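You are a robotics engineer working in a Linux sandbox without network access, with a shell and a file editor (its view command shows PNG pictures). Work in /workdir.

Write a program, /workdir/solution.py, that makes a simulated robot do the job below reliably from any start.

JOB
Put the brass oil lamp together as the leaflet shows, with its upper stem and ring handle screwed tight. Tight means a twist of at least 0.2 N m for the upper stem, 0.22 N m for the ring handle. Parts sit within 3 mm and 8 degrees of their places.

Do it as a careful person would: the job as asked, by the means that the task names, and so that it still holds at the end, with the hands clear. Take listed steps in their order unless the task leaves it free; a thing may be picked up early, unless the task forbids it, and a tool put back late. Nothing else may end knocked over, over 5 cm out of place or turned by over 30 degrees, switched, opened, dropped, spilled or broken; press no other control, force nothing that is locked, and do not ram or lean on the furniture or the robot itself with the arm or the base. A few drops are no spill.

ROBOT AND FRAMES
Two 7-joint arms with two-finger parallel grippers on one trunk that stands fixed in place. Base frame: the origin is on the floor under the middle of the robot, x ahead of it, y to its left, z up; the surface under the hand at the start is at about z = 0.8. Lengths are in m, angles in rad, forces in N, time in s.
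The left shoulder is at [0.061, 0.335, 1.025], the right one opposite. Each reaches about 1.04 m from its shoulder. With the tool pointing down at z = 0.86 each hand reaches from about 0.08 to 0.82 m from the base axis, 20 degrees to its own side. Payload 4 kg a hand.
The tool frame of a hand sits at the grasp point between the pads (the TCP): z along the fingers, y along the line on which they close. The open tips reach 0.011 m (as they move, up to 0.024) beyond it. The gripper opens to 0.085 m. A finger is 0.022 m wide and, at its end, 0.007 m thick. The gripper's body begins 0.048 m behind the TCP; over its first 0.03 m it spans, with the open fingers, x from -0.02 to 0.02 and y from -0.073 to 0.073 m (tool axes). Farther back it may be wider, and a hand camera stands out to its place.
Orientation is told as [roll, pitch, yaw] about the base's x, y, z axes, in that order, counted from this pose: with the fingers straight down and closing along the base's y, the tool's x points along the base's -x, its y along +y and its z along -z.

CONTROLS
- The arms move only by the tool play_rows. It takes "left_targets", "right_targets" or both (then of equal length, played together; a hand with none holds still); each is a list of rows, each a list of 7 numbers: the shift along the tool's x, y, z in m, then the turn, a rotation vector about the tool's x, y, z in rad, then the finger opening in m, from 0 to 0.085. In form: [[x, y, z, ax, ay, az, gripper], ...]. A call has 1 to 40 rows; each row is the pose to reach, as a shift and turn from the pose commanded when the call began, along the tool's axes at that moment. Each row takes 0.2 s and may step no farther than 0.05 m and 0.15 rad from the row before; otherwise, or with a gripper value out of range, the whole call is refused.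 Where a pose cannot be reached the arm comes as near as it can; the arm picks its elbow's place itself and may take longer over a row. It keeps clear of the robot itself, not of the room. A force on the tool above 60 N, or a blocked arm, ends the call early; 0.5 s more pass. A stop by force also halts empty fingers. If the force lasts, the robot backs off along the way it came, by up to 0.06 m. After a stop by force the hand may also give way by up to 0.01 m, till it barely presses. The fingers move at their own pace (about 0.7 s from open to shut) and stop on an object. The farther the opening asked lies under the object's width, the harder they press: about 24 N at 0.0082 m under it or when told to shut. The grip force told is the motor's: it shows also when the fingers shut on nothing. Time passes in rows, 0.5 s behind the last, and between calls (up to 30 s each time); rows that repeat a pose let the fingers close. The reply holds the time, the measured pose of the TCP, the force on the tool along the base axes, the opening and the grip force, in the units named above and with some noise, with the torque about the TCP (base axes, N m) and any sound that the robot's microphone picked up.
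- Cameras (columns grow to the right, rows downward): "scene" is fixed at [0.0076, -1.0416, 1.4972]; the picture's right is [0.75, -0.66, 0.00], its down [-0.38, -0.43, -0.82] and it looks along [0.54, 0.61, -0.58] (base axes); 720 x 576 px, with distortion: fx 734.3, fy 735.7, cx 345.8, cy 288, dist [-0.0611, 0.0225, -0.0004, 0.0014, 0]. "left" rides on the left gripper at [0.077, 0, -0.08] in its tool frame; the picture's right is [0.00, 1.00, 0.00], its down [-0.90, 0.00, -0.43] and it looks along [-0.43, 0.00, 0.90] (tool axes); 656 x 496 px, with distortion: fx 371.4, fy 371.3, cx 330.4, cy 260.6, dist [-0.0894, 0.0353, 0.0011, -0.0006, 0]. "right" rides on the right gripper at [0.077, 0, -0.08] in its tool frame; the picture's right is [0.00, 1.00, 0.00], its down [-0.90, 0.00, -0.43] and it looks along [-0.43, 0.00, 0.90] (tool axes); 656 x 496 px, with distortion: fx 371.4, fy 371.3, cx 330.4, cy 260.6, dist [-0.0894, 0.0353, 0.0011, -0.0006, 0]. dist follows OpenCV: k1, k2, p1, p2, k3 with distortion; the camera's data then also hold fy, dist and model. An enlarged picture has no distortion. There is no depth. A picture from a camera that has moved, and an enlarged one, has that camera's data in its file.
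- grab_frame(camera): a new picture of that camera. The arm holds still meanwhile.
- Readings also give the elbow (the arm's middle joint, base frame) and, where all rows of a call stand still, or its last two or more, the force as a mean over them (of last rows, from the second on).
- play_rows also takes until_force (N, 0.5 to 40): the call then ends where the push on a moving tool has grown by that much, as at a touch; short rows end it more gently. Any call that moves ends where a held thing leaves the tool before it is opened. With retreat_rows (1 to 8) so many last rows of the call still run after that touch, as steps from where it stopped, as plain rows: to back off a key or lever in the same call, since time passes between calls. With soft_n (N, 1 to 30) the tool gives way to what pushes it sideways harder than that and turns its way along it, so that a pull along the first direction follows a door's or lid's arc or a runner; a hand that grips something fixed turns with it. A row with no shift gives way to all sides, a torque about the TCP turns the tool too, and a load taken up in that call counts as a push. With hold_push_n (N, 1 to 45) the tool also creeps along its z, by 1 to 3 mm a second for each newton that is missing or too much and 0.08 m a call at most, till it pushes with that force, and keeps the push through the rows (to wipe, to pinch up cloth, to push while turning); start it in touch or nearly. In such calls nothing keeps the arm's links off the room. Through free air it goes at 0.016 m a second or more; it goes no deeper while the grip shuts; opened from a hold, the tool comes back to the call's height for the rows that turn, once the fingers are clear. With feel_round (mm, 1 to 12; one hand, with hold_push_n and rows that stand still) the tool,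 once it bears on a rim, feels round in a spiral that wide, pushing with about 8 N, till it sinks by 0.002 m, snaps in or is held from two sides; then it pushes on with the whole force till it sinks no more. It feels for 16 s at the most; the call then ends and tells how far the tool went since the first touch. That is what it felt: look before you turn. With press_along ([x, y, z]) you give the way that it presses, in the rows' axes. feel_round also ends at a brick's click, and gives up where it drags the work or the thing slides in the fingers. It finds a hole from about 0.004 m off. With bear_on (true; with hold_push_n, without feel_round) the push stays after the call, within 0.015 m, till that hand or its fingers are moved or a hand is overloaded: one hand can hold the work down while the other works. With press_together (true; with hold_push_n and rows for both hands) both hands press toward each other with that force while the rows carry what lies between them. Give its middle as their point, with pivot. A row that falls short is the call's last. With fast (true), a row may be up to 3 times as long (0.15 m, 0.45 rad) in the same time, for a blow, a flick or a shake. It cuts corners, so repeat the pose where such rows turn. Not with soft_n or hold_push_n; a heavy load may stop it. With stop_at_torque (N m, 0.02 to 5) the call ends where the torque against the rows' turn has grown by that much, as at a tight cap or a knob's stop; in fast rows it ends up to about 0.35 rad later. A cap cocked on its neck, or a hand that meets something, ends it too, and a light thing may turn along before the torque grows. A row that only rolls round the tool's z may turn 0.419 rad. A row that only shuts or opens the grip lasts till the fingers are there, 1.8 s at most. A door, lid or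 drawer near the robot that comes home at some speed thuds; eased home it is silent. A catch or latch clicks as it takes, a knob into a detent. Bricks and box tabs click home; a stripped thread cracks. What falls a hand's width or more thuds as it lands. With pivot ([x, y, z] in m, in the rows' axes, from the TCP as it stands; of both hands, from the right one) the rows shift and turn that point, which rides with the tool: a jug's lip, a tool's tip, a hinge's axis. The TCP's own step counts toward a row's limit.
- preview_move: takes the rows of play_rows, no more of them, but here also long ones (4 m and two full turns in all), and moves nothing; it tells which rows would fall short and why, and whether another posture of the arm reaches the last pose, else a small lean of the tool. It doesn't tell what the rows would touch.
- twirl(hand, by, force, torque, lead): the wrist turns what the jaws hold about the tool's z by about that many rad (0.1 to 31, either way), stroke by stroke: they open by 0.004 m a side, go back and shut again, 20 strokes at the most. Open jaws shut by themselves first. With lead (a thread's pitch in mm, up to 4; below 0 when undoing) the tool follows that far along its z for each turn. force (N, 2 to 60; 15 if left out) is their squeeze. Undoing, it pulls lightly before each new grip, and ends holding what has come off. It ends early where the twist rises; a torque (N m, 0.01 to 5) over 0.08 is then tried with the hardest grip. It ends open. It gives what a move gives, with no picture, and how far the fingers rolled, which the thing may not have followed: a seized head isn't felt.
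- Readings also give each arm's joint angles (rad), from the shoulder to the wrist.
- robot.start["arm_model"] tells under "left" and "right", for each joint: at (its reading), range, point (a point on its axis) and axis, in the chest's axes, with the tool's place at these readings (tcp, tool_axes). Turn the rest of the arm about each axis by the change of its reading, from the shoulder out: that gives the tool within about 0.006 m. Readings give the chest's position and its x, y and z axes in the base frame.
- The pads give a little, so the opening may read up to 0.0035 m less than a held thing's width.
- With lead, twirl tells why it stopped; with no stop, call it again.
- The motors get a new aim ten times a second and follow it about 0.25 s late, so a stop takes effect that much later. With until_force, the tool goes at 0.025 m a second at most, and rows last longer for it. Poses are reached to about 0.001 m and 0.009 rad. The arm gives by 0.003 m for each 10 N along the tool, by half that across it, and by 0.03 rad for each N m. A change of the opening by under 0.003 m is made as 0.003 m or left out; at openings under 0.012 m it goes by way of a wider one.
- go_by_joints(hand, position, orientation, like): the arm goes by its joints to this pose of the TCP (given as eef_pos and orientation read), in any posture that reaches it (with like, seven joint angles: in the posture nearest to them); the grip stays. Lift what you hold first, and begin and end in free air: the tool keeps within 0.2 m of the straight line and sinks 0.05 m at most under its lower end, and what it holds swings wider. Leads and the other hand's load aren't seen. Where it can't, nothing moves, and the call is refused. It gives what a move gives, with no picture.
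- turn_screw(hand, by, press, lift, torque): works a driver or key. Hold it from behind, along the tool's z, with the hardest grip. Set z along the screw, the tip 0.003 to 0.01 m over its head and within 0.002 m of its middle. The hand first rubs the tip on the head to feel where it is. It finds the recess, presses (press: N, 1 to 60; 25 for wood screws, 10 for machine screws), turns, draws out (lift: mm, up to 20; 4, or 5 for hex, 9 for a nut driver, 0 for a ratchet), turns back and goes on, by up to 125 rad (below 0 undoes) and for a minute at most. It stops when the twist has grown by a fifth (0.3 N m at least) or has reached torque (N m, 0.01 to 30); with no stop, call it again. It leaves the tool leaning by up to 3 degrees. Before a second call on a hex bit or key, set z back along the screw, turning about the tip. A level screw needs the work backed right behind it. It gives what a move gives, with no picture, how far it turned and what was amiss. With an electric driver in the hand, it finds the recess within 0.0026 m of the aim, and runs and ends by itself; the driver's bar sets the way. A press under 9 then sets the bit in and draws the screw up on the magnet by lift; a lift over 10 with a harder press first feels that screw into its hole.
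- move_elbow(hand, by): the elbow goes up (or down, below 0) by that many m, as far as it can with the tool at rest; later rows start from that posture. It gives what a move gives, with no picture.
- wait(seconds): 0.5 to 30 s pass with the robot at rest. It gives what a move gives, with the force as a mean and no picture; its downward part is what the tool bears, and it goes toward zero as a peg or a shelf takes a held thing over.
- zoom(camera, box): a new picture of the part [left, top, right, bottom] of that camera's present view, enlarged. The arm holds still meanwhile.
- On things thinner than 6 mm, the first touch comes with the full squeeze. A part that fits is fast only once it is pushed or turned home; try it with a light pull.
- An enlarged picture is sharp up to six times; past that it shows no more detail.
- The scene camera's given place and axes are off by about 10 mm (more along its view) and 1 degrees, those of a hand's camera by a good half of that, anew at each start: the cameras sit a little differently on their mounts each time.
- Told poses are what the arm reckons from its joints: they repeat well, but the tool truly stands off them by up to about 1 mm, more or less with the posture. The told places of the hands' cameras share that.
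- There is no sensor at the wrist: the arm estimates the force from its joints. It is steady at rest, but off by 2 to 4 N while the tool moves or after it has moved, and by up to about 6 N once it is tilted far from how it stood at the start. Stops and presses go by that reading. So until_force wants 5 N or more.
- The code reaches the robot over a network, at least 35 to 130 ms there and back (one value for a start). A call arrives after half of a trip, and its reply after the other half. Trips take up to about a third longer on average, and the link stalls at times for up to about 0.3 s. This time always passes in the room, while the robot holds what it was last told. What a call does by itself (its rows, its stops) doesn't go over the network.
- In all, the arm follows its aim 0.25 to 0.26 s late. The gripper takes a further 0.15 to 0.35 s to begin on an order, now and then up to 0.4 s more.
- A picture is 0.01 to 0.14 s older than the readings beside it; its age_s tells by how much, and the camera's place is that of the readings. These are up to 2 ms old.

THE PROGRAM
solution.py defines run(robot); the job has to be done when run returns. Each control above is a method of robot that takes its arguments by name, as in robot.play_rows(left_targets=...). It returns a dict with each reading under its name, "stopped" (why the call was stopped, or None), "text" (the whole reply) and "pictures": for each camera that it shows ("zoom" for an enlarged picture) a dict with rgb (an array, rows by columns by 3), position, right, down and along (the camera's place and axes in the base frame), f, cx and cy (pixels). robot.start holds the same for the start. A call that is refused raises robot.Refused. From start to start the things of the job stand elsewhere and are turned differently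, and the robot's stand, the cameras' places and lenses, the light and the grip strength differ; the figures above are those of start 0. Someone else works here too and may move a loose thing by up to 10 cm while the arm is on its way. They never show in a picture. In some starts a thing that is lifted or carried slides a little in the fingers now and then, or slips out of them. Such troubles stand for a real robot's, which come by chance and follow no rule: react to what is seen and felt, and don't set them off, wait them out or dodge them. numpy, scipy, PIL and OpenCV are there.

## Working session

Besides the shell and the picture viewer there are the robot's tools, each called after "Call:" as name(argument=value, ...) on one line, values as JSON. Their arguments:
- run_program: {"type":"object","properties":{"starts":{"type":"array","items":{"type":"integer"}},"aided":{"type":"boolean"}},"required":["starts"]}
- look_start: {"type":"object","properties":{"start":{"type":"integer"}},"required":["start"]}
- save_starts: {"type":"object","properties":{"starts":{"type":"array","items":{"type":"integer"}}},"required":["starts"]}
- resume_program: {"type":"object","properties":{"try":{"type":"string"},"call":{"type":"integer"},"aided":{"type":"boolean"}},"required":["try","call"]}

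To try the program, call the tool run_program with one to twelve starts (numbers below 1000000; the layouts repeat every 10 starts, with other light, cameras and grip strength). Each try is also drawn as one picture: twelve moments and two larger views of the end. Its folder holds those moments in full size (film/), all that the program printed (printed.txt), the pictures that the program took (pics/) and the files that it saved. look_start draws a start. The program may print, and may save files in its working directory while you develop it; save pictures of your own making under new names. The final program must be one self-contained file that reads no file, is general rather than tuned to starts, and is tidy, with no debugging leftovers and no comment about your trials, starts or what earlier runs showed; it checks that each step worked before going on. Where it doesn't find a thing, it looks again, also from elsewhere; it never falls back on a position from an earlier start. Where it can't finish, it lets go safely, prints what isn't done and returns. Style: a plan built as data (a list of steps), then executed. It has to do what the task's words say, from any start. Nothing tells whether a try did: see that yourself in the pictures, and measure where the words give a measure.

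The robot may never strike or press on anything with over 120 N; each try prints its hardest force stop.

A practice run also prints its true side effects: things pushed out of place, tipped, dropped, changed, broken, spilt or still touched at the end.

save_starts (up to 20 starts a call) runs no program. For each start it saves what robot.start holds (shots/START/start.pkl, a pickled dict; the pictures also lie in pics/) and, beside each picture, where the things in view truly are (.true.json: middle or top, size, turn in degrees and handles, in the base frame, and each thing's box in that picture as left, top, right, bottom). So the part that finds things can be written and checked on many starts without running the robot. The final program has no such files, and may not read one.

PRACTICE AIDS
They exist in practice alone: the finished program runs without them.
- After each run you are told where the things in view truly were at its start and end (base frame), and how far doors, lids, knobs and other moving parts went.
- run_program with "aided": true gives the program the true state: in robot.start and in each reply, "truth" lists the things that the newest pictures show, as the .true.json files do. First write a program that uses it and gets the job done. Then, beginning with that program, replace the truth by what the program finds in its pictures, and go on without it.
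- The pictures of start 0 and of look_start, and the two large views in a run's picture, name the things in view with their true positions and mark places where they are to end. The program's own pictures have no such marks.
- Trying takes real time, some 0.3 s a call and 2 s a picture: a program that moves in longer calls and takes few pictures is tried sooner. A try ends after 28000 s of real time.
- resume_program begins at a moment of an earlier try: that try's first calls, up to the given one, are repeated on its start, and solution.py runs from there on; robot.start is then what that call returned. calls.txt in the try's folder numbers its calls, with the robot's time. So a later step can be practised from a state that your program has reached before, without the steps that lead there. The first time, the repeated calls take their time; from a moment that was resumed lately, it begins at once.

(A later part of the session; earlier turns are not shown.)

```bash
cd /workdir && grep -h -E '^# .* (sight|plan)' runs/015_start3[45]/log.txt runs/016_start34/log.txt | cut -c1-170 | sed 's/  */ /g; s/^# //; s/cpu[0-9]* //' | head -64
```

```text
146 plan lamp foot right 0.30 w8 | tilt 30 az 44 camz 0.50 open 26 c 0.11 | tilt 30 az 45 camz 0.50 open 26 c 0.11
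162 plan baluster left 0.98 w32 | tilt 50 az 48 camz 0.76 open 50 c 0.32 | tilt 50 az -90 camz 0.76 open 50 c 0.36
180 sight baluster [0.81 0.8 ] [0.25 0.97 1.15] [-0.81 0.35 0.08] lamp [0.64 0.61] [-0.81 -1.09 -0.25] -0.00
183 sight baluster [0.82 0.81] [ 0.25 0.03 -0.49] [-0.24 -0.28 -0.24] lamp [0.68 0.78] [-0.19 -0.12 -0.69] 0.29
195 plan drip pan left 1.33 w24 | tilt 40 az 30 camz 0.64 open 42 c 0.27 | tilt 40 az -75 camz 0.64 open 42 c 0.39
212 sight drip pan [0.84 0.59] [1.45 0.39 0.82] [-0.75 -0.74 -0.25] lamp [0.65 0.74] [ 0.3 0.34 -0. ] -0.03
215 sight drip pan [0.77 0.68] [-0.22 0.26 -0.66] [0.12 0.13 0.41] lamp [0.67 0.68] [-0.55 0.8 -1.36] 0.32
226 plan brass bead left 1.67 w27 | tilt 40 az -90 camz 0.64 open 45 c 0.45 | tilt 40 az -74 camz 0.64 open 45 c 0.70
239 sight brass bead [0.81 0.9 ] [-0.31 0.52 0.6 ] [-0.66 1.06 -0.02] lamp [0.65 0.7 ] [0.54 0.17 0.24] 0.11
242 sight brass bead [0.77 0.91] [-0.31 0.08 -0.28] [-0.22 0.61 -0.05] lamp [0.77 0.76] [ 0.45 -0.85 -0.37] 0.34
253 plan oil font left 0.38 w55 | tilt 20 az -90 camz 0.34 open 73 c 0.12 | tilt 20 az -58 camz 0.34 open 73 c 0.09
266 sight oil font [0.63 0.6 ] [ 0.7 1.1 -0.1] [-0.44 -0.1 0.03] lamp [0.8 0.88] [-0.92 -0.12 -0.84] 0.73
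269 sight oil font [0.64 0.6 ] [-0.39 -0.58 0.03] [0.44 0.13 0.22] lamp [0.62 0.94] [-0.38 0.89 -0.58] 0.25
280 plan wick holder left 2.16 w16 | tilt 20 az 88 camz 0.34 open 34 c 0.29 | tilt 20 az -73 camz 0.34 open 34 c 0.97
295 sight wick holder [0.74 0.76] [0.15 0.62 1.23] [-0.57 -0.9 -0.15] lamp [0.57 0.72] [ 0.6 -0.47 -0.1 ] -0.01
298 sight wick holder [0.78 0.77] [-0.41 0.11 0.4 ] [ 0.53 -0.77 0.28] lamp [0.61 0.74] [-0.03 0.17 -0.39] 0.02
308 plan wick holder left 2.12 w16 | tilt 20 az -44 camz 0.34 open 34 c 0.14 | tilt 20 az -43 camz 0.34 open 34 c 1.08
320 sight wick holder [0.61 0.92] [-0.18 0.17 1.65] [-0.37 -0.36 -0.13] lamp [0.59 0.76] [0.54 0.16 0.16] 1.23
323 sight wick holder [0.68 0.98] [0.23 0.11 0.13] [-0.01 -0.72 0.01] lamp [0.63 0.77] [-0.1 -0.1 -0.22] 0.01
333 plan wick holder left 2.06 w16 | tilt 20 az -29 camz 0.34 open 34 c 0.17 | tilt 20 az -57 camz 0.34 open 34 c 0.98
346 sight wick holder [0.65 0.63] [-0.36 0.28 1.2 ] [-0.47 0.75 -0.13] lamp [0.31 0.36] [-0.06 -0.32 0.57] 2.74
349 sight wick holder [0.64 0.7 ] [-0.32 0.18 0.09] [-0.3 0.16 -0.09] lamp [0.59 0.66] [-0.14 1.3 -0.16] 4.06
359 plan wick holder left 1.95 w16 | tilt 10 az 30 camz 0.17 open 34 c 0.17 | tilt 10 az -20 camz 0.17 open 34 c 0.88
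372 sight wick holder [0.66 0.98] [-0.23 0.24 0.4 ] [-0.38 0.4 -0. ] lamp [0.61 0.79] [-0.18 -1.04 0.64] 0.13
375 sight wick holder [0.72 0.97] [-0.22 0.16 -0.06] [ 0.08 -0.08 0.06] lamp [0.6 0.82] [-0.21 0.11 -0.18] -0.06
385 plan font lid right 1.23 w20 | tilt 10 az 16 camz 0.17 open 38 c 0.13 | tilt 10 az 32 camz 0.18 open 38 c 0.30
400 sight font lid [0.79 0.7 ] [-0.86 0.73 -1.21] [-0.49 -0.26 0.05] lamp [ nan 0.68] [0.74 0.81 0.06] -0.28
403 sight font lid [0.81 0.84] [-0.1 0.34 0.36] [0.71 0.17 0.23] lamp [0.56 0.76] [ 0.38 -1.68 0.69] -0.22
166 plan lamp foot left 0.34 w8 | tilt 30 az -30 camz 0.50 open 26 c 0.13 | tilt 30 az -30 camz 0.50 open 26 c 0.13
182 plan baluster left 0.94 w32 | tilt 50 az 73 camz 0.77 open 50 c 0.30 | tilt 50 az -90 camz 0.77 open 50 c 0.34
199 sight baluster [0.82 0.77] [ 0.16 -0.22 -0.25] [ 0.15 -0.48 -0.03] lamp [0.79 0.66] [ 0.18 0.14 -0.41] -0.16
202 sight baluster [0.81 0.76] [0.07 0.45 0.39] [-0.24 0.31 0.17] lamp [0.7 0.76] [-0.29 -0.31 -0.13] -0.43
214 plan drip pan left 1.32 w24 | tilt 40 az -44 camz 0.65 open 42 c 0.22 | tilt 40 az -76 camz 0.64 open 42 c 0.43
228 sight drip pan [0.91 0.65] [1.29 0.03 0.42] [ 0.16 -0.91 0.16] lamp [0.53 0.65] [ 0.22 -0.8 0.02] -0.04
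231 sight drip pan [0.76 0.49] [0.66 0.09 0.4 ] [ 0.23 -0.44 0.18] lamp [0.89 0.51] [ 1.44 1.98 -0.79] -0.17
242 plan brass bead left 1.68 w27 | tilt 30 az -90 camz 0.50 open 45 c 0.47 | tilt 30 az -46 camz 0.50 open 45 c 0.62
255 sight brass bead [0.8 0.87] [ 0.5 -0.1 0.66] [ 0.01 -1.19 -0.04] lamp [0.55 0.7 ] [-1.19 -1.22 -0.13] -0.00
258 sight brass bead [0.87 0.92] [-0.24 0.05 0.5 ] [-0.05 -0.69 -0.01] lamp [0.63 0.66] [ 0.21 0.42 -0.22] 0.03
269 plan oil font left 0.35 w55 | tilt 20 az 0 camz 0.34 open 73 c 0.12 | tilt 20 az -45 camz 0.34 open 73 c 0.06
283 sight oil font [0.67 0.48] [-0.69 -0.15 -0.6 ] [ 0.06 -0.19 -0.31] lamp [0.89 0.71] [-0.67 0.42 -0.43] -0.97
286 sight oil font [0.65 0.53] [-0.27 -0.26 0.52] [0.27 0.14 0.13] lamp [0.54 0.71] [ 0.88 -0.01 -0.02] -0.64
297 plan wick holder left 1.91 w16 | tilt 0 az -149 camz 0.00 open 34 c 0.17 | tilt 0 az -43 camz 0.00 open 34 c 0.73
311 sight wick holder [0.71 0.53] [ 1.23 0.08 -1.49] [-0.39 -0.67 0.03] lamp [0.73 0.69] [ 0.28 -0.55 -1.14] 0.36
314 sight wick holder [0.69 0.77] [ 0.56 -0.25 -0.32] [ 0.48 -0.77 -0.11] lamp [0.68 0.69] [ 0.05 0.49 -1.08] -0.02
324 plan wick holder left 2.53 w16 | tilt 10 az -47 camz 0.17 open 34 c 0.73 | tilt 10 az -46 camz 0.17 open 34 c 0.84
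337 sight wick holder [0.67 0.87] [ 1.07 -0.01 -1.24] [ 0.11 -1.04 0.04] lamp [0.59 0.78] [-0.29 -0.37 -0.59] 0.18
340 sight wick holder [0.61 0.79] [ 0.1 -0.18 0.61] [ 0.21 -0.55 0.07] lamp [0.66 0.8 ] [-0.16 0.18 -0.25] -0.13
350 plan wick holder left 2.16 w16 | tilt 0 az -132 camz 0.00 open 34 c 0.42 | tilt 0 az 58 camz -0.00 open 34 c 0.79
363 sight wick holder [0.66 0.68] [ 1.1 -0.07 0.93] [ 0.17 -1.02 -0. ] lamp [0.64 0.69] [-1.17 0.2 0.13] 0.31
366 sight wick holder [0.67 0.59] [-0.27 -0.03 0.59] [ 0.22 -0.54 -0. ] lamp [0.67 0.66] [-0.06 0.29 -0.38] 0.00
376 plan wick holder left 1.97 w16 | tilt 0 az -162 camz -0.00 open 34 c 0.29 | tilt 0 az 70 camz -0.00 open 34 c 0.73
389 sight wick holder [0.69 0.95] [ 1.56 -0.15 -1.54] [ 0.15 -0.73 -0. ] lamp [0.68 0.75] [ 0.95 0.28 -0.11] -1.05
392 sight wick holder [0.67 0.98] [ 0.09 -0.06 0.39] [-0. -0.55 -0.01] lamp [0.65 0.78] [-0.17 0.06 -0.13] -0.17
402 plan font lid right 1.37 w20 | tilt 10 az 31 camz 0.17 open 38 c 0.13 | tilt 10 az 45 camz 0.17 open 38 c 0.43
414 plan upper stem right 3.12 w26 | tilt 13 az 62 camz -0.20 open 37 c 1.41 | tilt 80 az -13 camz 0.98 open 44 c 1.06
431 sight upper stem [0.7 0.49] [1.17 0.69 1.45] [-1.18 -0.48 -0.33] lamp [0.66 0.72] [ 0.62 -0.66 0.1 ] 0.00
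434 sight upper stem [0.8 0.78] [ 0.41 0.43 -0.67] [-0.9 -0.01 -0.56] lamp [0.75 nan] [-1.76 1.59 -0.74] -0.02
```

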